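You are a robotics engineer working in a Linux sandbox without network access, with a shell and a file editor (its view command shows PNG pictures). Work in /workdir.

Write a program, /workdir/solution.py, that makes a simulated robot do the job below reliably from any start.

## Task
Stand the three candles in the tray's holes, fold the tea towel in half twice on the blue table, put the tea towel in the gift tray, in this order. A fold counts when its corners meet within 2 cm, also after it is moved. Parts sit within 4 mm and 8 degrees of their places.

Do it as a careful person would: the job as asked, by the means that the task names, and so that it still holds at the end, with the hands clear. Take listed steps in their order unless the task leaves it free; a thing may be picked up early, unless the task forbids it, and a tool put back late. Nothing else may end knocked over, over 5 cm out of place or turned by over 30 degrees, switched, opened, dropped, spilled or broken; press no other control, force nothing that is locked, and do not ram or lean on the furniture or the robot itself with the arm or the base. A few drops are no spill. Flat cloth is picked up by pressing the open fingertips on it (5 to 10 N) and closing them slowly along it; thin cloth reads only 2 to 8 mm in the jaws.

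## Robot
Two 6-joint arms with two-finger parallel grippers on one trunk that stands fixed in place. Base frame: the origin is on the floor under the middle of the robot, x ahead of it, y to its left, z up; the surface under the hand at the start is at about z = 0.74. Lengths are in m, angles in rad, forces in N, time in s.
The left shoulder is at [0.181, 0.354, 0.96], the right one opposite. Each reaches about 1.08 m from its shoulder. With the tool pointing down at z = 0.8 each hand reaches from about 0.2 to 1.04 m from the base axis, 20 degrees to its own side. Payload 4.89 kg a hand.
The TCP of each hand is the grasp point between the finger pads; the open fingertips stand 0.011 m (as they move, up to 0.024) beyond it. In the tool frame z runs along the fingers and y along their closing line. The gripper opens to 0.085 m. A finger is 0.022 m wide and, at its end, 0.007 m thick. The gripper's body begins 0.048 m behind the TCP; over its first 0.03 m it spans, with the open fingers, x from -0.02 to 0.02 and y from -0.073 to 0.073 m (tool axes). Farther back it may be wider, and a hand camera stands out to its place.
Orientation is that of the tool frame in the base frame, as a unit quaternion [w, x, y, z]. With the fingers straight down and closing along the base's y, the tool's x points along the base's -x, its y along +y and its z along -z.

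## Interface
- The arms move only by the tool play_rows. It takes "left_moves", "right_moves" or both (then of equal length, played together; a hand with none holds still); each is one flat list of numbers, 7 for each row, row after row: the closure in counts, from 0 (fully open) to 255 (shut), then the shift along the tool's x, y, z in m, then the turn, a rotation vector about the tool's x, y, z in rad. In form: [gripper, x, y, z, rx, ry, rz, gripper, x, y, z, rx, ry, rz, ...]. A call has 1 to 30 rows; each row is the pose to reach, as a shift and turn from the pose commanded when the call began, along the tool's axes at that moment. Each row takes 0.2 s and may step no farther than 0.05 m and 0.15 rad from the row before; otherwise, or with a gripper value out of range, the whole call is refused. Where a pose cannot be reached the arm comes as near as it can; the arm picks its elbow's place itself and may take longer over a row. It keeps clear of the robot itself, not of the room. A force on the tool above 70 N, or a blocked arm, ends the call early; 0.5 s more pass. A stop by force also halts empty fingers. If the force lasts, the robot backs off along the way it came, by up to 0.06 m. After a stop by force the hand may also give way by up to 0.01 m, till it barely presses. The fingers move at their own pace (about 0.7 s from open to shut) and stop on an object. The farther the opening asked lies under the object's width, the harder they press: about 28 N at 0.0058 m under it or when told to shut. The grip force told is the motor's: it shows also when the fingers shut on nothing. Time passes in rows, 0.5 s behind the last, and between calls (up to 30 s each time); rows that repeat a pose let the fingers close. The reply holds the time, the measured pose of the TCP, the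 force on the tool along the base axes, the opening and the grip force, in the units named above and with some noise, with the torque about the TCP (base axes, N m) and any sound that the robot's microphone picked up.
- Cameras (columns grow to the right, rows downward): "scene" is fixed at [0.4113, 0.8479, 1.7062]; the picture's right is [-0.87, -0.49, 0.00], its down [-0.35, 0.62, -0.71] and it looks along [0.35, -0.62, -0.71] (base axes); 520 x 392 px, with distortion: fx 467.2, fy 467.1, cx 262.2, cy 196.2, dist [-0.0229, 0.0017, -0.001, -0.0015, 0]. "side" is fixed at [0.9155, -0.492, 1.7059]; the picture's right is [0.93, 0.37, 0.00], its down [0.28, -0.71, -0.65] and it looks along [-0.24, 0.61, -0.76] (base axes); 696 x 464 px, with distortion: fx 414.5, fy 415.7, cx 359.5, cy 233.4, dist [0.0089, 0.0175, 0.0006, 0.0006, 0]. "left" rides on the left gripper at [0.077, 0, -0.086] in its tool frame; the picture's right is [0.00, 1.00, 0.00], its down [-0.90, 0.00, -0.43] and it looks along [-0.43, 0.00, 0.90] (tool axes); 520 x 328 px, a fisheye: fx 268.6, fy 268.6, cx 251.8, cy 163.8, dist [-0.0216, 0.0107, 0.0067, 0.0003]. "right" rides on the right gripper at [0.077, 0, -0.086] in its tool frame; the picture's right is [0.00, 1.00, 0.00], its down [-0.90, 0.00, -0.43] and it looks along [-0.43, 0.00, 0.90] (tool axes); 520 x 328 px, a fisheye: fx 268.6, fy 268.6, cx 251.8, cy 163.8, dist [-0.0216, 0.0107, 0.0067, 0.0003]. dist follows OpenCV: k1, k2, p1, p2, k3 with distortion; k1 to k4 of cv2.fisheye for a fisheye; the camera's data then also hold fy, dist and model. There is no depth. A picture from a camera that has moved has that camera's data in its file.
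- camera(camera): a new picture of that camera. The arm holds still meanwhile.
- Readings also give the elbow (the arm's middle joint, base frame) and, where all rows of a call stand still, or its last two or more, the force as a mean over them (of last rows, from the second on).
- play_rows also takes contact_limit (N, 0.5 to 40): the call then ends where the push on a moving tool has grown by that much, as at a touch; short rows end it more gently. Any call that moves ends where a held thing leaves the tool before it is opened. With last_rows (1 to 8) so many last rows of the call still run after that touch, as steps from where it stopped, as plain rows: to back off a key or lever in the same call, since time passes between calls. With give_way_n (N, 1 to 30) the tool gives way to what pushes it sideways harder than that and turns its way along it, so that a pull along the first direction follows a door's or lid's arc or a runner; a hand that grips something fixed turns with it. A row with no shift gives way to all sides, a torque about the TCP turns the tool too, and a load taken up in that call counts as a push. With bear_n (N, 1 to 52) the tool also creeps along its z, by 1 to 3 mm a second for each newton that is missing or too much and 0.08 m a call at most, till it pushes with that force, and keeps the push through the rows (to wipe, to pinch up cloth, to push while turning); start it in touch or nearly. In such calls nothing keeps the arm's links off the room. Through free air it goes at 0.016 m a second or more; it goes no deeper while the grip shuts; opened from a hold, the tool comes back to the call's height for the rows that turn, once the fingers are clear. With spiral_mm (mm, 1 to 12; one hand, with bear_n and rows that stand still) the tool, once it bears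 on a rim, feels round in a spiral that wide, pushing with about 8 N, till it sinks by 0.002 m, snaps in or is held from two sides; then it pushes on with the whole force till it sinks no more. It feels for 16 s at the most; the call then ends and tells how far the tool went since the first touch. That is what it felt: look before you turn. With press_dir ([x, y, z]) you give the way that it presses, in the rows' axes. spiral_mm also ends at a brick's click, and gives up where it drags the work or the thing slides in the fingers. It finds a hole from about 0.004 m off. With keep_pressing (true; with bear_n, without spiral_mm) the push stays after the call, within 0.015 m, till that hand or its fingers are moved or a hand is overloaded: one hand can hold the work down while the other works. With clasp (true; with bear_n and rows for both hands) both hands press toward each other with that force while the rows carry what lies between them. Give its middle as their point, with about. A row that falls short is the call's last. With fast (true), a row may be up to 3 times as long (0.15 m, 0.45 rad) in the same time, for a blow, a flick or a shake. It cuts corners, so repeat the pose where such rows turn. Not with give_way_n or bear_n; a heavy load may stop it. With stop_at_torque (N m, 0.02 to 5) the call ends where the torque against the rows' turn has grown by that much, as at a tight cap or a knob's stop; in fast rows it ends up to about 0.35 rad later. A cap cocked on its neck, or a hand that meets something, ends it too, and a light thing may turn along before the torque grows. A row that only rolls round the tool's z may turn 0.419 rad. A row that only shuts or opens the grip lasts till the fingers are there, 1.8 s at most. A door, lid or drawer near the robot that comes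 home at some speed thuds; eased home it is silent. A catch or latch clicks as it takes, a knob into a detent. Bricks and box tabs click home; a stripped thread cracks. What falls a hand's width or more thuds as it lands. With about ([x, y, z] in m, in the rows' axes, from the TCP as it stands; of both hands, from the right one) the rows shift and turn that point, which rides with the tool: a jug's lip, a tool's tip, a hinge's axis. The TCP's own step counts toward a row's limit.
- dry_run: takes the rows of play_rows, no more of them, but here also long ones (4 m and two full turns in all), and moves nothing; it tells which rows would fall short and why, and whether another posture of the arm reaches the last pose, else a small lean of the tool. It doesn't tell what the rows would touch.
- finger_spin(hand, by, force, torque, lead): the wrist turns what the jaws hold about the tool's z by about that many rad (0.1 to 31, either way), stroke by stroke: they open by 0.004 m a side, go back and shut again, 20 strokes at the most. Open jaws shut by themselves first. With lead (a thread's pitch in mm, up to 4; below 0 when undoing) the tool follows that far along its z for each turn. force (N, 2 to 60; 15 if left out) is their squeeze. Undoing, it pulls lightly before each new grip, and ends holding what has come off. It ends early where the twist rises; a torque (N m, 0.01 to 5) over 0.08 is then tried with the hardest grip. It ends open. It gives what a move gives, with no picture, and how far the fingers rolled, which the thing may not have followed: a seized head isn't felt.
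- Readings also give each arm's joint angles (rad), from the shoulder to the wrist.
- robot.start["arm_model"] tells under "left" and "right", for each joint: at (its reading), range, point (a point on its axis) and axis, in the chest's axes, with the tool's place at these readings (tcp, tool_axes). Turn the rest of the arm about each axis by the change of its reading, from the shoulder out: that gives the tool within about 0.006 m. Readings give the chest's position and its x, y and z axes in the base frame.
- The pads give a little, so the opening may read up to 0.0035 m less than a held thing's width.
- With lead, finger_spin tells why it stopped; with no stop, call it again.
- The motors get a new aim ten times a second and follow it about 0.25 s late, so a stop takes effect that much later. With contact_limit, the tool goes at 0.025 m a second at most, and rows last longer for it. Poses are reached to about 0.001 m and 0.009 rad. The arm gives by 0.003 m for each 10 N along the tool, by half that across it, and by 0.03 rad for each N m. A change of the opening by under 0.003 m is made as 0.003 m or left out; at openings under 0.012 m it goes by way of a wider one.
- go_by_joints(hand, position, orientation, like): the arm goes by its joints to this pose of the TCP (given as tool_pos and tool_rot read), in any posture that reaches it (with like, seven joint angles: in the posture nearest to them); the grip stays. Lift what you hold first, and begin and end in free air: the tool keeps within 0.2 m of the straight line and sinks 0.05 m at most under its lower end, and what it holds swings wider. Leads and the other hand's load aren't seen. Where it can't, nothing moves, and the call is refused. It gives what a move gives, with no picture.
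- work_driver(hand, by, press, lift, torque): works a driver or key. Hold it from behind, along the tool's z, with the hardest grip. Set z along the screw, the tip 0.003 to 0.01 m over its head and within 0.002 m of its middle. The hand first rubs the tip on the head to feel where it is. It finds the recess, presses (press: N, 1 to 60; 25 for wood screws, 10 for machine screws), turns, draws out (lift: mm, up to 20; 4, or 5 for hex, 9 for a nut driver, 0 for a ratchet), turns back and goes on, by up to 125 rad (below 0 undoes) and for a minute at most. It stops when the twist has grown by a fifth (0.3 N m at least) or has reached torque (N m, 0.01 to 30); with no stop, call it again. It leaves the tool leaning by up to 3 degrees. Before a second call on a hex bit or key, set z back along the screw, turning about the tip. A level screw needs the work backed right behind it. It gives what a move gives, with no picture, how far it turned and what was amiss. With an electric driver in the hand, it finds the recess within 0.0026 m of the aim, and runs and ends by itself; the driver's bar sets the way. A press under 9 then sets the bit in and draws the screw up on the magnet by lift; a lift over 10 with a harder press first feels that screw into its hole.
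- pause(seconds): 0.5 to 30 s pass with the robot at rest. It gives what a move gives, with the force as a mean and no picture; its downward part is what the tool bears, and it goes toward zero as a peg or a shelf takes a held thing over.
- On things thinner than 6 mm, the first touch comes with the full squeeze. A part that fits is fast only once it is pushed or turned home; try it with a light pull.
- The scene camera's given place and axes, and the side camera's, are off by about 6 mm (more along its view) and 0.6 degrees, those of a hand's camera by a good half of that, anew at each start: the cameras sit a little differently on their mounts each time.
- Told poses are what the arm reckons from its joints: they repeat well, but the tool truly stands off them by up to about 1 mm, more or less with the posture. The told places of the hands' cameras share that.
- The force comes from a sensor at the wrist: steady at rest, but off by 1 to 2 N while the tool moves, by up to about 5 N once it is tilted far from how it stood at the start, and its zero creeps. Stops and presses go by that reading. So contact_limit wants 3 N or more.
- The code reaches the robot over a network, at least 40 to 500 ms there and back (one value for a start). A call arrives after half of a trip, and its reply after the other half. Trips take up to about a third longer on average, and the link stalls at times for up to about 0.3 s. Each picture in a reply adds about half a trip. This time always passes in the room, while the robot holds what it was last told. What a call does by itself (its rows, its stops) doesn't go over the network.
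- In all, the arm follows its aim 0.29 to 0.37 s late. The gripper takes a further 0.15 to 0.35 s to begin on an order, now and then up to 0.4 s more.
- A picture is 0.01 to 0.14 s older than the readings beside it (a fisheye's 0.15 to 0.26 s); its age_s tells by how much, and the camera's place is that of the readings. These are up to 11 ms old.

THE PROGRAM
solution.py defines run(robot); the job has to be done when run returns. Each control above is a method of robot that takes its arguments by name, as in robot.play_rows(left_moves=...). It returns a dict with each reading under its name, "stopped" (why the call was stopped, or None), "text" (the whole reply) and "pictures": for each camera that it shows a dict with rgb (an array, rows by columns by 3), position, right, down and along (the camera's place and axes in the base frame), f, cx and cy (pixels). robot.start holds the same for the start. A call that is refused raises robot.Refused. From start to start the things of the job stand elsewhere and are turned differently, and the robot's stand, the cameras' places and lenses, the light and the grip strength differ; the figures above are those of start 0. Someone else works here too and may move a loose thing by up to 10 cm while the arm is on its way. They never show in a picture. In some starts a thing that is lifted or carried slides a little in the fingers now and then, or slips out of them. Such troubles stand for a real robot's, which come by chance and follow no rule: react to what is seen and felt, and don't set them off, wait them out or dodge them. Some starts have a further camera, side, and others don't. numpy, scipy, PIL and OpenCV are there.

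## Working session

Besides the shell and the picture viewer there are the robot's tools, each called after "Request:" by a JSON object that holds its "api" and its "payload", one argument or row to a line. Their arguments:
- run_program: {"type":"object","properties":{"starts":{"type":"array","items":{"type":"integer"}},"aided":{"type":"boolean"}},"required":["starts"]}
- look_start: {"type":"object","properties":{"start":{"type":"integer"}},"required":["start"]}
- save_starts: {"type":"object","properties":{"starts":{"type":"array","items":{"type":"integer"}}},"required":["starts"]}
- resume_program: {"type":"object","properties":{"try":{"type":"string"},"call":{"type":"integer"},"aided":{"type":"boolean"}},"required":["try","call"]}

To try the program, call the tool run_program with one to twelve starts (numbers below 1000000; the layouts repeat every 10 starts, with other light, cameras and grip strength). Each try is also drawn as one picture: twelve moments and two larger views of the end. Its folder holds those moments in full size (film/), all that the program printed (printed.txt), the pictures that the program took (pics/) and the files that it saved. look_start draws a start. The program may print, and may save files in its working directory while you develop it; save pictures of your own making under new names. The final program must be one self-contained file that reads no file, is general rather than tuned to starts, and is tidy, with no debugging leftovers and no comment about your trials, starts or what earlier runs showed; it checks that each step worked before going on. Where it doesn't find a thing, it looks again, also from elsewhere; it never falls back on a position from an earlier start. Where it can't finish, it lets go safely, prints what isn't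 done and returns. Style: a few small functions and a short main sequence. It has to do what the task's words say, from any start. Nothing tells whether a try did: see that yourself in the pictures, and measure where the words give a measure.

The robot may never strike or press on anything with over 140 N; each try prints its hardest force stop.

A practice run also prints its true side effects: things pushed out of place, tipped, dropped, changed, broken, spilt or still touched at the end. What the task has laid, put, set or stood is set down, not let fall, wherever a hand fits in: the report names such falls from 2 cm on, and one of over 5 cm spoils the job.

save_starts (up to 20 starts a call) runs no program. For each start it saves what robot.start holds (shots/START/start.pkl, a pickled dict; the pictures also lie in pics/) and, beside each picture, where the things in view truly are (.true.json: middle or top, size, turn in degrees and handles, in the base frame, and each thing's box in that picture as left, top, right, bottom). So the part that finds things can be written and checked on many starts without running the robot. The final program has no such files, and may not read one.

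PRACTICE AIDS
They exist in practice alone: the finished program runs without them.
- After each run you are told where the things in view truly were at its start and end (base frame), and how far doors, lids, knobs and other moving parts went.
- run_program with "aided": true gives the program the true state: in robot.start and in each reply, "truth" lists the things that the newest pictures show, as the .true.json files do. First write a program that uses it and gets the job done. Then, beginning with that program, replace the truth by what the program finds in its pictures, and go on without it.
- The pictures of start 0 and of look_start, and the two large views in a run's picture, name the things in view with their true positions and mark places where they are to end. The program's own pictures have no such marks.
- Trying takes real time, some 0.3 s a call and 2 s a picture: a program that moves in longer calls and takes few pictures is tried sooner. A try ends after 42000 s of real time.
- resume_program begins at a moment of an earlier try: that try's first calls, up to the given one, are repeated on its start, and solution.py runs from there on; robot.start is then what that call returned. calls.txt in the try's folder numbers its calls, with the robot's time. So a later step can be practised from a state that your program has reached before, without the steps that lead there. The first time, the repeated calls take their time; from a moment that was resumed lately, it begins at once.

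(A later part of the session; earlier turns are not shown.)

```bash
cd /workdir && cat src/core.py src/view.py
```

```text
import time, pickle
import contextlib
import itertools
import re

import cv2
import numpy as np
from scipy import ndimage, optimize, spatial
from scipy.spatial.transform import Rotation
np.set_printoptions(precision=4, suppress=True)

HANDS = ("left", "right")
OTHER = {"left": "right", "right": "left"}
SIDE = {"left": 1, "right": -1}
TABLE_Z = 0.74
JAW_SPAN = 0.085
CAMERA_MOUNT = np.array([0.077, 0.0, -0.086])
WRIST_OFFSET = 0.134  # from the plane in which the arm bends, towards the other arm


def unit(v):
    return np.asarray(v, float) / np.linalg.norm(v)


def wrap(angle, period=2 * np.pi):
    return (angle + period / 2) % period - period / 2


def heading(v):
    return np.arctan2(v[1], v[0])


def towards(angle):
    return np.array([np.cos(angle), np.sin(angle)])


def across(v):
    return np.array([-v[1], v[0]])


def pose_at(place, yaw, tilt=0.0, roll=0.0):
    """The fingers close at right angles to the direction yaw; they lean towards it by tilt and to its left by roll."""
    return np.array([*place, yaw, tilt, roll])


def axes(pose):
    return Rotation.from_euler("ZXY", [pose[3], pose[5], np.pi - pose[4]]).as_matrix()


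def arm_base(hand):
    return np.array([0.06, 0.42 * SIDE[hand], 0.96])


def bearing(hand, xy):
    return heading(np.asarray(xy)[:2] - arm_base(hand)[:2])


def distance_to(hand, xy):
    return np.linalg.norm(np.asarray(xy)[..., :2] - arm_base(hand)[:2], axis=-1)


def near_bearing(hand, xy, yaw, period=2 * np.pi):
    """The same direction (or line, with a period of pi) as yaw, with the wrist turned least."""
    return bearing(hand, xy) + wrap(yaw - bearing(hand, xy), period)


def swing(hand, xy):
    """The direction in which the arm stretches when its wrist is above xy."""
    x, y = np.moveaxis(xy[..., :2] - arm_base(hand)[:2], -1, 0)
    return np.arctan2(y, x) + SIDE[hand] * np.arcsin(np.minimum(WRIST_OFFSET / np.hypot(x, y), 1))


def spare_reach(hand, pose):
    """How far the arm is from being stretched out or doubled up; negative where it can't take the pose."""
    tool = axes(pose)
    wrist = pose[:3] - 0.242 * tool[:, 2]
    normal = np.append(across(towards(swing(hand, wrist))), 0)
    link = np.cross(tool[:, 2], normal)
    roll = np.arctan2(normal @ tool[:, 0], normal @ tool[:, 1])
    if abs(roll) > 2.95 or np.linalg.norm(link) < 0.3:
        return -1.0
    forearm_end = wrist - 0.1 * unit(link) - arm_base(hand)
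    return min(0.817 - np.sqrt(max(forearm_end @ forearm_end - WRIST_OFFSET ** 2, 0)), distance_to(hand, wrist) - 0.25)


def arm_gap(places):
    """How far the arms keep apart, seen from above, with the hands at these places; negative where they cross."""
    gaps = []
    for hand in HANDS:
        x, y = np.moveaxis(places[OTHER[hand]][..., :2] - places[hand][..., :2], -1, 0)
        cos, sin = towards(swing(hand, places[hand]))
        gaps.append(np.where(x * cos + y * sin > 0, np.hypot(x, y), SIDE[hand] * (x * sin - y * cos)))
    return np.minimum(*gaps)


def within_reach(hand, pose, spare=0.008):
    """This pose, drawn in towards the shoulder as far as the arm's reach needs."""
    inwards = np.r_[-towards(bearing(hand, pose)), 0, 0, 0, 0]
    nearer = (pose + shift * inwards for shift in np.arange(0, 0.3, 0.004))
    return next((near for near in nearer if spare_reach(hand, near) > spare), pose)


def rest_pose(hand, direction=0.0):
    """Out of the other arm's way: in this direction from the hand's own shoulder, or straight ahead of it."""
    direction = SIDE[hand] * max(SIDE[hand] * direction, 0.1)
    return pose_at((*(arm_base(hand)[:2] + 0.5 * towards(direction)), TABLE_Z + 0.3), direction)


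class Stuck(Exception):
    """An empty hand didn't get to where it was sent."""


def in_rows(paths, speed):
    """Cuts the hands' paths, which have equally many poses, into steps that a row can take."""
    steps = np.abs(np.diff(list(paths.values()), axis=1))
    cost = np.maximum(np.linalg.norm(steps[..., :3], axis=2) / (0.2 * speed), np.linalg.norm(steps[..., 3:], axis=2) / 0.145)
    counts = np.maximum(np.ceil(cost.max(axis=0) - 1e-6), 1).astype(int)
    return {hand: np.vstack([path[0], *(np.linspace(a, b, n + 1)[1:] for a, b, n in zip(path, path[1:], counts))])
            for hand, path in paths.items()}


class Arms:
    """Moves the hands along straight lines and keeps the newest readings."""

    def __init__(self, robot):
        self.robot, self.readings = robot, robot.start
        self.aim = {hand: self.pose(hand) for hand in HANDS}
        self.jaws = {hand: (0.0 if self.readings[hand + "_grip_force"] > 8 else min(self.width(hand), JAW_SPAN)) for hand in HANDS}
        self.commanded = {hand: self.frame(hand) for hand in HANDS}
        self.t0 = time.time()
        self.truth = robot.start.get("truth")
        self.calls = 0
        self.tag = ""
        self.rest = {hand: rest_pose(hand) for hand in HANDS}
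        self.mount = {}

    def frame(self, hand):
        w, x, y, z = self.readings[hand + "_tool_rot"]
        return np.array(self.readings[hand + "_tool_pos"]), Rotation.from_quat([x, y, z, w]).as_matrix()

    def pose(self, hand):
        place, tool = self.frame(hand)
        yaw, roll, pitch = Rotation.from_matrix(tool).as_euler("ZXY")
        return pose_at(place, near_bearing(hand, place, yaw), wrap(np.pi - pitch), roll)

    def width(self, hand):
        return self.readings[hand + "_grip_width"]

    def force(self, hand):
        return np.array(self.readings.get(hand + "_mean force", self.readings[hand + "_wrist_force"]))

    def play(self, rows, **options):
        """rows: for each hand a list of (pose, opening). Returns why the call stopped, if it did."""
        moves = {}
        for hand, steps in rows.items():
            place, tool = self.commanded[hand]
            moves[hand + "_moves"] = [
                float(number) for pose, opening in steps
                for number in (round(255 * (1 - opening / JAW_SPAN)), *(tool.T @ (pose[:3] - place)),
                               *Rotation.from_matrix(tool.T @ axes(pose)).as_rotvec())]
        self.readings = self.robot.play_rows(**moves, **options)
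        self.calls += 1
        for hand, steps in rows.items():
            self.aim[hand], self.jaws[hand] = steps[-1]
            self.commanded[hand] = self.aim[hand][:3], axes(self.aim[hand])
            place, tool = self.frame(hand)
            off = np.linalg.norm(place - self.aim[hand][:3])
            if off > 0.0012 or np.abs(tool - self.commanded[hand][1]).max() > 0.008:
                self.aim[hand], self.commanded[hand] = self.pose(hand), (place, tool)
            if not options and (off > 0.012 or self.readings["stopped"]):  # dev
                self.log(f"SHORT {off:.3f} " + self.readings["text"].split("clock")[0][:300].replace("\n", " | "), hand)  # dev
        return self.readings["stopped"]

    def move(self, paths, speed=0.24, jaws=None, cloth=False, **options):
        """Takes each hand through its poses, all in step; jaws: openings to take on the way.
        With cloth, it goes on where the robot stops for a lost load: one layer reads like none."""
        legs = max(map(len, paths.values()))
        paths = in_rows({hand: [self.aim[hand], *path] + [path[-1]] * (legs - len(path)) for hand, path in paths.items()}, speed)
        paths = in_rows({hand: [path[0], *(within_reach(hand, pose, 0) for pose in path[1:])] for hand, path in paths.items()}, speed)
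        opening = {**self.jaws, **(jaws or {})}
        rows = {hand: [(pose, opening[hand]) for pose in path[1:]] for hand, path in paths.items()}
        for first in range(0, max(map(len, rows.values())), 30):
            stopped = self.play({hand: steps[first:first + 30] for hand, steps in rows.items()}, **options)
            if stopped and cloth and "left the tool" in stopped:
                done = first + int(re.search(r"row (\d+)", self.readings["text"])[1])
                rest = {hand: [pose for pose, _ in steps[min(done, len(steps) - 1):]] for hand, steps in rows.items()}
                return self.move(rest, speed, jaws, cloth, **options)
            if stopped:
                return stopped
        return None

    def grip(self, openings, rows=1, **options):
        """Brings the jaws to these openings in so many rows."""
        return self.play({hand: [(self.aim[hand], w) for w in np.linspace(self.jaws[hand], opening, rows + 1)[1:]]
                          for hand, opening in openings.items()}, **options)

    def look(self, hand):
        """A new view from this hand's camera; the first one also finds how the camera sits on its mount."""
        reply = self.robot.camera(camera=hand)
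        picture, (place, tool) = reply["pictures"][hand], self.frame(hand)
        if hand not in self.mount and self.width(hand) > 0.08:
            error, clarity = mount_error(View(picture), place, tool, self.width(hand))
            if clarity > 0.5:
                self.mount[hand] = error
        view = View(picture, tool @ self.mount.get(hand, np.zeros(3)))
        view.hide_fingers(place, tool, self.width(hand))
        self.calls += 1  # dev
        self.truth = reply.get("truth") or self.truth  # dev
        ok, png = cv2.imencode(".png", picture["rgb"])  # dev
        with open("views.pkl", "ab") as f:  # dev
            pickle.dump(dict(call=self.calls, hand=hand, pic={**picture, "rgb": png}, shift=view.position - picture["position"], truth=reply.get("truth"), poses={h: self.pose(h) for h in HANDS}, widths={h: self.width(h) for h in HANDS}, tag=self.tag), f)  # dev
        return view

    def text(self):
        return " | ".join(l for l in self.readings["text"].split("\n") if not l.startswith(("left", "right", "chest", "clock")))

    def thing(self, name):
        return [x for x in self.truth if x["name"] == name]

    def log(self, msg="", *hands):
        l = self.readings
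        with open("log.txt", "a") as f:
            print(f"#{self.calls} [{time.time()-self.t0:.0f}s clk {l['clock']:.1f}] {msg}", *(f"{h[0]}:{np.round(self.pose(h),3)} w={l[h+'_grip_width']:.4f} F={np.round(self.force(h),1)}" for h in hands), file=f)


def view_pose(hand, target, distance, yaw=None, slant=0.2, offset=0.2):
    """The steepest reachable pose whose camera has the target in the clear part of its picture."""
    yaw = bearing(hand, target) if yaw is None else yaw
    for slant in np.arange(slant, 1.2, 0.05):
        pose = pose_at(target, yaw, slant - offset)
        sight = np.array([*(np.sin(slant) * towards(yaw)), -np.cos(slant)])
        pose[:3] = target - distance * sight - axes(pose) @ CAMERA_MOUNT
        if spare_reach(hand, pose) > 0.02:
            return pose
    return None


class View:
    """A picture with its camera's geometry."""

    def __init__(self, picture, shift=(0, 0, 0)):
        self.rgb = np.asarray(picture["rgb"], np.float32)
        self.lens = picture
        self.axes = np.array([picture["right"], picture["down"], picture["along"]], float)
        self.position = np.array(picture["position"], float) + shift
        self.clear = np.ones(self.rgb.shape[:2], np.float32)

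    def hide_fingers(self, place, tool, width):
        """Marks the pixels that the hand's own fingers cover, and those outside the lens's circle."""
        pad, tip = width / 2, 0.026 - 1.8 * width ** 2
        finger = np.array([[x * half, y, z] for x in (-1, 1) for half, y, z in (
            (0.013, pad - 0.002, tip), (0.013, pad + 0.01, tip), (0.02, pad + 0.04, tip - 0.035),
            (0.02, pad - 0.002, -0.045), (0.02, pad + 0.06, -0.06))])
        for side in (1, -1):
            outline = cv2.convexHull(np.int32(self.pixels(place + finger * [1, side, 1] @ tool.T)))
            cv2.fillConvexPoly(self.clear, outline, 0)
        rows, columns = np.indices(self.clear.shape)
        self.clear[(np.hypot(columns - self.lens["cx"], rows - self.lens["cy"]) > 1.05 * self.lens["f"])
                   | (rows > 0.9 * len(rows))] = 0

    def pixels(self, points):
        """Where points of the base frame appear: (column, row)."""
        lens = self.lens
        x, y, z = np.moveaxis((np.asarray(points, float) - self.position) @ self.axes.T, -1, 0)
        off_axis = np.hypot(x, y) + 1e-12
        angle = np.arctan2(off_axis, z)
        k = list(lens.get("dist", [0] * 5))
        if lens.get("model") == "fisheye":
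            offset = angle * np.polyval([k[3], k[2], k[1], k[0], 1], angle ** 2)
        else:
            offset = np.tan(np.minimum(angle, 1.2))
            offset = offset * np.polyval([k[4], k[1], k[0], 1], offset ** 2)
        return np.stack([lens["cx"] - 0.5 + lens["f"] * offset * x / off_axis,
                         lens["cy"] - 0.5 + lens.get("fy", lens["f"]) * offset * y / off_axis], -1)

    def sample(self, image, points, outside=0):
        """The image's values at the places where these points appear."""
        spots = self.pixels(points).astype(np.float32)
        values = cv2.remap(image, spots.reshape(-1, spots.shape[-2], 2), None, cv2.INTER_LINEAR,
                           borderValue=(outside,) * 4)
        return values.reshape(spots.shape[:-1] + image.shape[2:])

    def excess(self, more, less):
        """By what share one colour channel exceeds another, at each pixel."""
        a, b = self.rgb[..., "rgb".index(more)], self.rgb[..., "rgb".index(less)]
        return (a - b) / (a + b + 8)

    def blue(self):
        """From 0 to 1: how much each pixel looks like the table top."""
        return np.clip(np.minimum(self.excess("b", "r") / 0.14, self.excess("g", "r") / 0.08), 0, 1)

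    def pink(self):
        """From 0 to 1: how much each pixel looks like the tray's insert or the towel's stripes."""
        return np.clip(np.minimum(self.excess("r", "g") / 0.3, self.excess("b", "g") / 0.08 + 0.3), 0, 1)

    def amber(self):
        """From 0 to 1: how much each pixel looks like the candles' glass."""
        return np.clip(np.minimum((self.excess("r", "g") - 0.15) / 0.06, (self.excess("g", "b") - 0.01) / 0.08), 0, 1)


def at_height(xy, z):
    xy = np.asarray(xy, float)
    return np.concatenate([xy, np.full(xy.shape[:-1] + (1,), z)], -1)


def best_shift(score, dimensions, span, steps=9):
    """The shift within +-span with the highest score (which takes many shifts at once), and that score."""
    grid = np.stack(np.meshgrid(*[np.linspace(-1, 1, steps)] * dimensions), -1).reshape(-1, dimensions)
    shift = np.zeros(dimensions)
    while span > 0.0002:
        scores = score(shift + span * grid)
        shift, span = shift + span * grid[scores.argmax()], span * 2.5 / (steps - 1)
    return shift, scores.max()


def mount_error(view, place, tool, width):
    """How far the hand's camera sits from its told place (tool axes), from the outline of the open fingers."""
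    def outline(grow):
        side, tip, pad = 0.011 + grow, 0.011 + grow, width / 2 - grow
        corners = np.array([[-side, pad, -0.012], [-side, pad, tip], [side, pad, tip],
                            [side, pad + 0.007 + 2 * grow, tip], [side, pad + 0.007 + 2 * grow, 0.002]])
        finger = np.vstack([np.linspace(a, b, 14)[2:-2] for a, b in zip(corners, corners[1:])])
        return place + np.vstack([finger, finger * [1, -1, 1]]) @ tool.T

    shade = np.log(cv2.GaussianBlur(view.rgb[..., 2], (0, 0), 0.8) + 40)

    def contrast(shifts):
        moved = (shifts @ tool.T)[:, None]
        step = view.sample(shade, outline(0.0006) - moved) - view.sample(shade, outline(-0.0006) - moved)
        return np.tanh(step / 0.4).mean(axis=1)

    return best_shift(contrast, 3, 0.01, 21)


def circle(radius, count=48):
    return radius * towards(np.linspace(0, 2 * np.pi, count, endpoint=False)).T


def fit_disc(view, around, guess, radius, z, span=0.012):
    """The middle of a level disc that shows as a gap in the image `around`, and how clear its rim is."""
    def contrast(shifts):
        middles = (guess + shifts)[:, None]
        outer, inner = (view.sample(around, at_height(middles + circle(radius + d), z)) for d in (0.002, -0.002))
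        return (outer - inner).mean(axis=1)

    shift, clarity = best_shift(contrast, 2, span, 13)
    return guess + shift, clarity
```

```bash
cd /workdir && cat src/scene.py src/candles.py
```

```text
CANDLE_RADIUS, CANDLE_HEIGHT = 0.022, 0.071
TRAY_FLOOR, INSERT_TOP, TRAY_RIM = TABLE_Z + 0.005, TABLE_Z + 0.025, TABLE_Z + 0.04
HOLE_RADIUS, HOLE_PITCH = 0.023, 0.074


class Frame:
    """Plane coordinates: v runs along `deep`, and u to the left of it."""

    def __init__(self, origin, deep):
        self.origin, self.deep, self.left = np.array(origin, float), unit(deep), across(unit(deep))
        self.yaw = heading(deep)

    def at(self, u, v):
        return self.origin + np.multiply.outer(u, self.left) + np.multiply.outer(v, self.deep)

    def uv(self, xy):
        return (np.asarray(xy)[..., :2] - self.origin) @ np.array([self.left, self.deep]).T

    def grid(self, u_range, v_range, step):
        return self.at(*np.meshgrid(np.arange(*u_range, step), np.arange(*v_range, step)))


def disc(radius):
    """A round kernel with this radius in pixels."""
    size = 2 * int(round(radius)) + 1
    return cv2.getStructuringElement(cv2.MORPH_ELLIPSE, (size, size))


def opened(mask, radius):
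    return cv2.morphologyEx(mask.astype(np.uint8), cv2.MORPH_OPEN, disc(radius)) > 0


def closed(mask, radius):
    return cv2.morphologyEx(mask.astype(np.uint8), cv2.MORPH_CLOSE, disc(radius)) > 0


def largest(mask):
    labels, count = ndimage.label(mask)
    return labels == 1 + np.bincount(labels.ravel(), minlength=2)[1:].argmax()


def bounding_box(points):
    """Middle, direction of the long side, length and width of the smallest rectangle round these points."""
    corners = cv2.boxPoints(cv2.minAreaRect(np.float32(points))).astype(float)
    short, long = sorted((corners[1] - corners[0], corners[2] - corners[1]), key=np.linalg.norm)
    return corners.mean(axis=0), unit(long + 1e-9), np.linalg.norm(long), np.linalg.norm(short)


def table_points(views):
    """The places in the table's plane that show the blue top."""
    grid = Frame((0, 0), (1, 0)).grid((-1.6, 1.6), (-0.6, 1.6), 0.005)
    blue = np.max([view.sample(view.blue(), at_height(grid, TABLE_Z)) for view in views], axis=0)
    return grid[largest(opened(blue > 0.5, 3))]


def find_table(views):
    """A frame at the middle of the table's near edge, or None."""
    points = table_points(views)
    if len(points) < 8000:
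        return None
    middle, lengthwise, length, depth = bounding_box(points)
    deep = across(lengthwise) * np.sign(across(lengthwise) @ middle)
    table = Frame(middle - deep * depth / 2, deep)
    table.length, table.depth = length, depth
    return table


def table_grid(table, step, margin=0.0):
    return table.grid((-table.length / 2 + margin, table.length / 2 - margin), (margin, table.depth - margin), step)


def find_tray(view, table):
    """A frame at the middle hole of the insert, with the open part of the tray towards -v; or None."""
    grid = table_grid(table, 0.002)
    pink = opened(view.sample(view.pink(), at_height(grid, INSERT_TOP)) > 0.6, 2)
    insert = largest(closed(pink, 8)) & pink
    if insert.sum() < 1200:
        return None
    middle, row, length, width = bounding_box(grid[insert])
    if not (0.2 < length < 0.26 and 0.055 < width < 0.13):
        return None
    sides = [Frame(middle, sign * across(row)) for sign in (1, -1)]
    wood = view.excess("g", "b")
    return max(sides, key=lambda tray: view.sample(wood, at_height(tray.grid((-0.08, 0.08), (-0.12, -0.07), 0.01),
                                                                   TRAY_FLOOR)).mean())


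def in_tray(tray, xy, margin=0.0):
    u, v = np.moveaxis(tray.uv(xy), -1, 0)
    return (np.abs(u) < 0.118 + margin) & (v < 0.046 + margin) & (v > -0.334 - margin)


def on_tray_floor(tray, xy):
    u, v = np.moveaxis(tray.uv(xy), -1, 0)
    return (np.abs(u) < 0.11) & (v < -0.046) & (v > -0.328)


def tray_in_place(view, tray):
    """Whether the insert's front edge shows where it was, from end to end."""
    def pinkness(v, outside):
        return view.sample(view.pink(), at_height(tray.at(np.linspace(-0.102, 0.102, 30), v), INSERT_TOP), outside)

    view.dev = np.sort(pinkness(-0.031, 1))[1], np.sort(pinkness(-0.06, 0))[-2]  # dev
    return np.sum(pinkness(-0.031, 1) < 0.4) < 2 and np.sum(pinkness(-0.06, 0) > 0.6) < 2


def lid_surround(view):
    """An image that is low on the candles' gold lids and high on the table."""
    return -np.clip(view.excess("r", "b"), -0.15, 0.15) / 0.3


def is_lid(view, middle, z):
    """Whether an even gold disc shows here."""
    lid = at_height(middle + np.vstack([circle(0.006), circle(0.012), circle(0.017)]), z)
    red, yellow = (view.sample(view.excess(*pair), lid) for pair in ("rg", "gb"))
    return np.mean((np.abs(red - 0.055) < 0.07) & (yellow > 0) & (yellow < 0.42)) > 0.85 and np.mean(yellow > 0.07) > 0.3


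def find_candles(view, table, tray):
    """The candles that stand on the table, clearest first."""
    step, top = 0.002, TABLE_Z + CANDLE_HEIGHT
    grid = table.grid((-table.length / 2, table.length / 2), (-0.02, table.depth - 0.12), step)
    surround, blue = lid_surround(view), view.blue()
    radii = np.hypot(*np.mgrid[-14:15, -14:15]) * step
    inner, outer = (np.abs(radii - CANDLE_RADIUS - d) < 0.0015 for d in (-0.003, 0.003))
    rim = cv2.filter2D(view.sample(surround, at_height(grid, top)), -1, outer / outer.sum() - inner / inner.sum())
    peaks = (rim == ndimage.maximum_filter(rim, 31)) & (rim > 0.3) & ~in_tray(tray, grid, 0.01)
    candles = []
    for spot in grid[peaks][np.argsort(-rim[peaks])]:
        middle, _ = fit_disc(view, surround, spot, CANDLE_RADIUS - 0.001, top, 0.004)
        beside = view.sample(blue, at_height(middle + circle(0.031), top)) > 0.5
        if is_lid(view, middle, top) and (beside & np.roll(beside, len(beside) // 2)).mean() > 0.06:
            candles.append(middle)
    return candles


def find_fallen(view, table, tray):
    """The likeliest candle that lies on its side: how like one it is, its middle and the way to its foot; or None."""
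    grid = table_grid(table, 0.003, 0.012)
    amber, blue = view.amber() * view.clear, view.blue()
    glass = opened(view.sample(amber, at_height(grid, TABLE_Z + 1.6 * CANDLE_RADIUS)) > 0.5, 1)
    pale = np.clip(1 - np.abs(view.excess("r", "b")) / 0.2, 0, 1) * (1 - blue) * view.clear
    labels, count = ndimage.label(glass)
    fits = []
    for index in np.argsort(-np.bincount(labels.ravel())[1:])[:4] + 1:
        spot = grid[labels == index].mean(axis=0)
        z = (TRAY_FLOOR if in_tray(tray, spot) else TABLE_Z) + CANDLE_RADIUS

        def likeness(shifts):
            """shifts: x, y and a hundredth of the foot's direction."""
            foot = towards(100 * shifts[:, 2] + turn).T[:, None]
            middle = (spot + shifts[:, :2])[:, None] + offset * foot

            def band(image, lengthwise, sideways, lift):
                a, b = (np.ravel(values)[:, None] for values in np.meshgrid(lengthwise, sideways))
                points = at_height(middle + a * foot + b * foot[..., ::-1] * [-1, 1], z + lift)
                return view.sample(image, points).mean(axis=1)

            top, whole = ([-0.012, -0.004, 0.004, 0.012], 0.018), np.linspace(-0.028, 0.028, 6)
            return (band(amber, [0.019, 0.025, 0.031], *top) + band(pale, [-0.008, 0, 0.008], *top)
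                    + 0.5 * (band(amber, [-0.021], *top) - band(amber, [-0.032], *top))
                    + band(blue, whole, [-0.026, 0.026], 0) - band(blue, whole, [-0.018, 0.018], 0)
                    + 0.5 * (band(blue, [-0.04, 0.04], *top) - band(blue, [-0.032, 0.032], *top)))

        offset = -0.025
        for turn in np.arange(0, 2 * np.pi, 0.6):
            shift, score = best_shift(likeness, 3, 0.008, 7)
            foot = towards(100 * shift[2] + turn)
            fits.append((score, spot + shift[:2] + offset * foot, foot))
    return max(fits, key=lambda fit: fit[0], default=None)


def held_lid_height(view, pose):
    """How high the lid of the candle between the fingers is, from where its far rim shows."""
    heights = pose[2] + np.arange(-0.02, 0.03, 0.001)
    rim = pose[:2] + CANDLE_RADIUS * towards(pose[3])
    gold = view.sample(view.excess("g", "b"), np.column_stack([np.tile(rim, (len(heights), 1)), heights]))
    return heights[np.cumsum(np.sign(gold - 0.09)).argmax()]


CANDLE_GRIP = CANDLE_HEIGHT - 0.012  # the grasp point above the candle's foot
CLEAR_Z = TABLE_Z + 0.14  # empty fingers pass over everything at this height
FAR_AWAY = (9, 9)
VIEWPOINTS = [(0, 0), (0.12, 0.08), (-0.12, -0.08), (0.08, -0.1)]  # shifts of a survey: to the left, and outwards


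class Scene:
    """What is known of the table and the things on it."""

    def __init__(self, table, tray):
        self.table, self.tray = table, tray
        self.candles, self.seated, self.neighbours, self.clutter = [], [], [], np.zeros((0, 2))
        self.fixtures = None

    def room(self, points, ignoring):
        """How far these points are from the things on the table, but for the one at `ignoring`."""
        others = self.clutter[(np.linalg.norm(self.clutter - ignoring, axis=1) > 0.075)
                              & ~in_tray(self.tray, self.clutter, 0.04)]
        rims = [candle + circle(CANDLE_RADIUS) for candle in self.neighbours]
        return spatial.KDTree(np.vstack([others, *rims, *self.seated, FAR_AWAY])).query(points)[0]


def reach_pose(hand, xy, z, most=0.95, turn=0.0):
    """The pose at this point with the least tilt that the arm reaches; None if there is none."""
    for lean in np.arange(0, most + 0.01, 0.05):
        pose = pose_at((*xy, z), bearing(hand, xy) + turn, lean)
        if spare_reach(hand, pose) > (0.012 if lean < 0.62 else 0.003):
            return pose
    return None


def nearer_hand(xy):
    return min(HANDS, key=lambda hand: distance_to(hand, xy))


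def raised(pose, z):
    return np.array([*pose[:2], z, *pose[3:]])


def route(arms, hand, goal):
    """The way of an empty hand to a pose: up first, and down last."""
    here = arms.aim[hand]
    return [within_reach(hand, raised(pose, CLEAR_Z)) for pose in (here, goal) if pose[2] < CLEAR_Z - 0.01] + [goal]


def least_gap(poses, stages):
    """How near the arms come when the hands go from these poses through these stages."""
    gaps = []
    for stage in stages:
        ends = {**poses, **stage}
        gaps.append(arm_gap({hand: np.linspace(poses[hand], ends[hand], 12) for hand in HANDS}).min())
        poses = ends
    return min(gaps)


def go(arms, goals, opening=JAW_SPAN):
    """Takes the empty hands to their poses, or to rest; one after the other where they might meet."""
    poses = {**arms.rest, **goals}
    turns = [[{hand: poses[hand]} for hand in order] for order in itertools.permutations(HANDS)]
    plans = [[poses], *turns, *([{hand: arms.rest[hand] for hand in last}, first, last] for first, last in turns)]
    for stage in max(plans, key=lambda plan: min(least_gap(arms.aim, plan), 0.25)):
        for _ in range(3):
            arms.move({hand: route(arms, hand, pose) for hand, pose in stage.items()}, jaws=dict.fromkeys(goals, opening))
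            if all(np.linalg.norm(arms.pose(hand)[:3] - pose[:3]) < 0.025 for hand, pose in stage.items()):
                break
        else:
            arms.log("STUCK")  # dev
            raise Stuck


def look_at(arms, targets, distance, yaw=None, slant=0.3, offset=0.3):
    """A view of each hand's target from this near, or from as near as the arm gets."""
    def nearest_pose(hand):
        poses = (view_pose(hand, targets[hand], distance + more, yaw, slant, offset) for more in (0, 0.1, 0.2, 0.4))
        return next((pose for pose in poses if pose is not None), arms.rest[hand])

    go(arms, {hand: nearest_pose(hand) for hand in targets})
    return [arms.look(hand) for hand in targets]


def survey(arms, middle, yaw, attempt=0, distance=0.6):
    """One view of each half of the table; from other places with each attempt."""
    left, out = VIEWPOINTS[attempt % len(VIEWPOINTS)]
    frame = Frame(middle, towards(yaw))
    targets = {hand: at_height(frame.at(left + 0.27 * SIDE[hand], out), TABLE_Z) for hand in HANDS}
    return look_at(arms, targets, distance, yaw, 0.3, 0.2)


def note_things(scene, views):
    """Updates the standing candles and the covered places of the table from these views."""
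    scene.candles = []
    for view in views:
        for candle in find_candles(view, scene.table, scene.tray):
            if (np.linalg.norm(candle - view.position[:2]) < 0.65 and any(reach_pose(hand, candle, CLEAR_Z) is not None for hand in HANDS)
                    and all(np.linalg.norm(candle - known) > 0.035 for known in scene.candles)):
                scene.candles.append(candle)
    grid = table_grid(scene.table, 0.005, 0.015)
    blue = np.max([view.sample(view.blue(), at_height(grid, TABLE_Z)) for view in views], axis=0)
    scene.clutter = grid[opened(blue < 0.4, 2)]


def find_scene(arms):
    """Finds the table, the tray and the candles; None if they aren't to be seen."""
    start = [View(picture) for picture in arms.robot.start["pictures"].values()]
    middle = np.median(table_points(start), axis=0)
    for attempt in range(len(VIEWPOINTS)):
        views = survey(arms, middle - 0.12 * unit(middle), heading(middle), attempt)
        table = find_table(views)
        trays = [tray for view in views if table and (tray := find_tray(view, table))]
        if trays:
            arms.rest = {hand: rest_pose(hand, bearing(hand, table.at(SIDE[hand] * table.length / 2, 0))) for hand in HANDS}
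            scene = Scene(table, trays[-1])
            note_things(scene, views)
            back = scene.clutter[table.uv(scene.clutter)[:, 1] > table.depth - 0.15]
            scene.fixtures = spatial.KDTree(np.vstack([back, FAR_AWAY]))
            pickle.dump(dict(table=vars(scene.table), tray=vars(scene.tray), back=back), open("scene.pkl", "wb"))  # dev
            return scene
    return None


def free_spot(scene, candle, hands, reach, room, edge=0.08):
    """A place for this candle on the table, with room round it and within reach of these hands."""
    grid = table_grid(scene.table, 0.01, edge).reshape(-1, 2)
    grid = grid[~in_tray(scene.tray, grid, room)]
    far = np.max([distance_to(hand, grid) for hand in hands], axis=0)
    cost = (8 * np.maximum(far - reach, 0) + 10 * (far > reach + 0.115) + 0.5 * np.linalg.norm(grid - candle, axis=1)
            - 25 * np.minimum(scene.room(grid, candle), room))
    return grid[cost.argmin()]


def carry_way(scene, hand, start, end):
    """The way of a candle's foot from start to end: round what lies between or, failing that, over it."""
    ways = []
    for detour in np.arange(-0.24, 0.25, 0.03):
        share = np.linspace(0, 1, int((np.linalg.norm(end - start) + 2 * abs(detour)) / 0.035) + 2)[:, None]
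        way = start + share * (end - start) + detour * np.sin(np.pi * share) * across(unit(end - start))
        height = np.where(in_tray(scene.tray, way, 0.065), TRAY_RIM + 0.022, TABLE_Z + 0.022)
        height[1:-1][scene.room(way[1:-1], start) < 0.05] = TABLE_Z + 0.11
        height = np.maximum(height, ndimage.maximum_filter1d(height, 3) - 0.02)
        depth, far = scene.table.uv(way)[:, 1], distance_to(hand, way)
        astray = depth.min() < min(0.06, depth[0], depth[-1]) or far.max() > max(0.88, far[0], far[-1])
        ways.append((np.sum(height - TABLE_Z) + 9 * astray * abs(detour) / 0.03, np.column_stack([way, height])))
    return min(ways, key=lambda entry: entry[0])[1]


def holds_candle(arms, hand):
    return 0.036 < arms.width(hand) < 0.05


def sight_candle(arms, scene, hand, spot):
    """Looks closely for a standing candle near this spot and returns its exact place, or None."""
    for _ in range(3):
        view, = look_at(arms, {hand: at_height(spot, TABLE_Z + CANDLE_HEIGHT)}, 0.23)
        seen = [candle for candle in find_candles(view, scene.table, scene.tray) if np.linalg.norm(candle - spot) < 0.15]
        nearest, *scene.neighbours = sorted(seen, key=lambda candle: np.linalg.norm(candle - spot)) or [None]
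        if nearest is None or np.linalg.norm(nearest - spot) < 0.03:
            return nearest
        spot = nearest
    return None


def grip_turn(scene, hand, spot):
    """How far the hand is to turn from the arm's direction so that its fingers pass the candles nearby."""
    def room(turn):
        fingers = spot + np.outer([-0.04, 0.04], across(towards(bearing(hand, spot) + turn)))
        return spatial.distance.cdist(fingers, [*scene.neighbours, FAR_AWAY]).min()

    turns = [turn for turn in (0, 0.4, -0.4, 0.8, -0.8, 1.2, -1.2) if reach_pose(hand, spot, CLEAR_Z, turn=turn) is not None]
    return max(turns, key=lambda turn: min(room(turn), 0.044), default=0)


def grasp_candle(arms, hand, pose, opening=0.068):
    go(arms, {hand: raised(pose, pose[2] + 0.04)}, opening)
    if not arms.move({hand: [pose]}, contact_limit=5):
        arms.grip({hand: 0.03})
    arms.log(f"grasp {pose}", hand)  # dev
    return holds_candle(arms, hand)


def carry_candle(arms, scene, hand, start, end, floor):
    """Takes the candle at start and brings it over end. Returns whether the hand still holds it."""
    turn = grip_turn(scene, hand, start)
    poses = [reach_pose(hand, xy, z, turn=by) for xy, by in ((start, turn), (end, 0)) for z in (TABLE_Z + CANDLE_GRIP, CLEAR_Z)]
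    if any(pose is None for pose in poses):
        return False
    tilt = max(pose[4] for pose in poses)
    feet = [(*start, TABLE_Z), *carry_way(scene, hand, start, end), (*end, floor + 0.035)]
    turns = np.interp(range(len(feet)), [2, len(feet) - 0.99], [turn, 0])
    way = [pose_at((x, y, z + CANDLE_GRIP), bearing(hand, (x, y)) + by, tilt) for (x, y, z), by in zip(feet, turns)]
    if grasp_candle(arms, hand, way[0]):
        arms.move({hand: way[1:]})
    arms.log(f"carried to {end} top {max(f[2] for f in feet):.3f}", hand)  # dev
    return holds_candle(arms, hand)


def let_go(arms, hand):
    arms.grip({hand: max(0.056, arms.jaws[hand])})
    arms.move({hand: [raised(arms.aim[hand], max(CLEAR_Z, arms.aim[hand][2]))]})


def lower(arms, hand, z, force=6):
    """Lowers the hand towards this height till what it holds touches."""
    arms.move({hand: [raised(arms.aim[hand], z - 0.004)]}, contact_limit=force)
    arms.log("lowered " + arms.text()[:40], hand)  # dev


def seat_candle(arms, hand):
    """Lowers the held candle into the hole under it, feeling for the hole if it meets the rim. Returns whether it is in."""
    def seated():
        return (arms.pose(hand)[2] < TRAY_FLOOR + CANDLE_GRIP + 0.005
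                or held_lid_height(arms.look(hand), arms.pose(hand)) < TRAY_FLOOR + CANDLE_HEIGHT + 0.006)

    for force in (6, 12):
        lower(arms, hand, TRAY_FLOOR + CANDLE_GRIP, force)
        if seated():
            return True
    down = axes(arms.aim[hand]).T @ [0, 0, -1]
    arms.play({hand: [(arms.aim[hand], arms.jaws[hand])] * 2}, bear_n=8, spiral_mm=5, press_dir=list(map(float, down)))
    arms.log("spiral " + arms.text(), hand)  # dev
    return seated()


def put_back(arms, hand, spot):
    """Stands the held candle on the table again."""
    back = pose_at((*spot, TABLE_Z + CANDLE_GRIP + 0.035), bearing(hand, spot), arms.aim[hand][4])
    arms.move({hand: [within_reach(hand, raised(pose, CLEAR_Z + 0.04)) for pose in (arms.aim[hand], back)] + [back]})
    arms.log("PUT BACK")  # dev
    lower(arms, hand, TABLE_Z + CANDLE_GRIP)


def sight_holes(arms, scene):
    """Looks closely at the insert; returns the places of its empty holes, or None if it isn't seen."""
    for distance in (0.26, 0.26, 0.45, 0.26):
        view, = look_at(arms, {"right": at_height(scene.tray.origin, INSERT_TOP)}, distance, scene.tray.yaw, 0.2, 0.25)
        expected, tray = scene.tray.origin, find_tray(view, scene.table)
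        scene.tray = tray or scene.tray
        if tray and distance < 0.3 and np.linalg.norm(tray.origin - expected) < 0.04:
            shade = np.log(view.rgb[..., 0] + 10)
            fits = [fit_disc(view, shade, tray.at(k * HOLE_PITCH, 0.003), HOLE_RADIUS, INSERT_TOP) for k in (-1, 0, 1)]
            scene.seated = [tray.at(k * HOLE_PITCH, 0) for k, (_, clarity) in zip((-1, 0, 1), fits) if clarity <= 0.35]
            arms.log(f"holes {fits}")  # dev
            return [hole for hole, clarity in fits if clarity > 0.35]
    return None


def relay_candle(arms, scene, spot):
    """The left hand brings a candle to where the right one reaches it; returns that place, or None."""
    spot = sight_candle(arms, scene, "left", spot)
    if spot is None:
        return None
    relay = free_spot(scene, spot, HANDS, 0.9, 0.07)
    scene.clutter = scene.clutter[np.linalg.norm(scene.clutter - spot, axis=1) > 0.05]
    held = carry_candle(arms, scene, "left", spot, relay, TABLE_Z)
    if held:
        lower(arms, "left", TABLE_Z + CANDLE_GRIP)
    let_go(arms, "left")
    return relay if held else None


def fetch_candle(arms, scene, spot, hole):
    """Stands the candle near this spot in the hole. Returns whether all went as meant."""
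    if reach_pose("right", spot, CLEAR_Z, most=0.5) is None:
        spot = relay_candle(arms, scene, spot)
    if spot is None or (spot := sight_candle(arms, scene, "right", spot)) is None:
        return False
    held = carry_candle(arms, scene, "right", spot, hole, INSERT_TOP)
    scene.clutter = scene.clutter[np.linalg.norm(scene.clutter - spot, axis=1) > 0.05]
    seated = held and tray_in_place(arms.look("right"), scene.tray) and seat_candle(arms, "right")
    if not seated and holds_candle(arms, "right"):
        put_back(arms, "right", spot)
    let_go(arms, "right")
    return seated


def lying_grip(middle, foot, floor):
    """The grip across a lying candle that leans most towards its foot: that lean, the hand and the pose."""
    place = (*(middle - 0.015 * foot), floor + CANDLE_RADIUS + 0.01)
    for sign in (1, -1):
        for lean in np.arange(0.5, -0.61, -0.05):
            for hand in reversed(HANDS):
                pose = pose_at(place, near_bearing(hand, place, heading(sign * foot)), sign * lean)
                if min(spare_reach(hand, pose), spare_reach(hand, raised(pose, CLEAR_Z))) > 0.012:
                    return min(lean, sign), hand, pose
    return None


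def stand_up_candle(arms, scene, views):
    """Stands a fallen candle up again or, if no hand can lean enough for that, lays it where one can."""
    hints = [hint for view in views if (hint := find_fallen(view, scene.table, scene.tray))]
    if not hints:
        return
    middle = max(hints, key=lambda hint: hint[0])[1]
    floor = TRAY_FLOOR if in_tray(scene.tray, middle) else TABLE_Z
    view, = look_at(arms, {nearer_hand(middle): at_height(middle, floor)}, 0.3, slant=0.05, offset=0.2)
    fallen = find_fallen(view, scene.table, scene.tray)
    arms.log(f"fallen {fallen} {fallen and lying_grip(*fallen[1:], floor)}")  # dev
    if not fallen or fallen[0] < 2.2 or not (grip := lying_grip(*fallen[1:], floor)):
        return
    lean, hand, start = grip
    spot = free_spot(scene, middle, [hand], 0.78, 0.15, edge=0.18)
    yaw = bearing(hand, spot) + np.copysign(np.pi / 2, start[3] - bearing(hand, start))
    end = (pose_at((*spot, TABLE_Z + 0.052), yaw, lean - np.pi / 2) if lean > 0.19
           else pose_at((*spot, TABLE_Z + 0.032), yaw, start[4]))
    if grasp_candle(arms, hand, start, 0.058):
        arms.move({hand: [raised(start, CLEAR_Z), raised(end, CLEAR_Z + 0.02), raised(end, end[2] + 0.025)]})
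        lower(arms, hand, end[2] - 0.01)
    let_go(arms, hand)


def place_candle(arms, scene, holes, attempt):
    """One try at filling the first of these holes; it looks for the candles first if none are known."""
    if not scene.candles or not holes:
        views = survey(arms, scene.table.at(0.03, 0.22), scene.table.yaw, attempt)
        note_things(scene, views)
        arms.log(f"candles {scene.candles}")  # dev
        if not scene.candles or not holes:
            stand_up_candle(arms, scene, views)
            return
    scene.candles.sort(key=lambda candle: -distance_to("right", candle))
    if not fetch_candle(arms, scene, scene.candles.pop(), holes[0]):
        scene.candles = []


def place_candles(arms, scene):
    """Returns whether all three holes have their candles."""
    for attempt in range(16):
        with contextlib.suppress(Stuck):
            holes = sight_holes(arms, scene)
            if holes == []:
                return True
            place_candle(arms, scene, holes, attempt)
    return False
```

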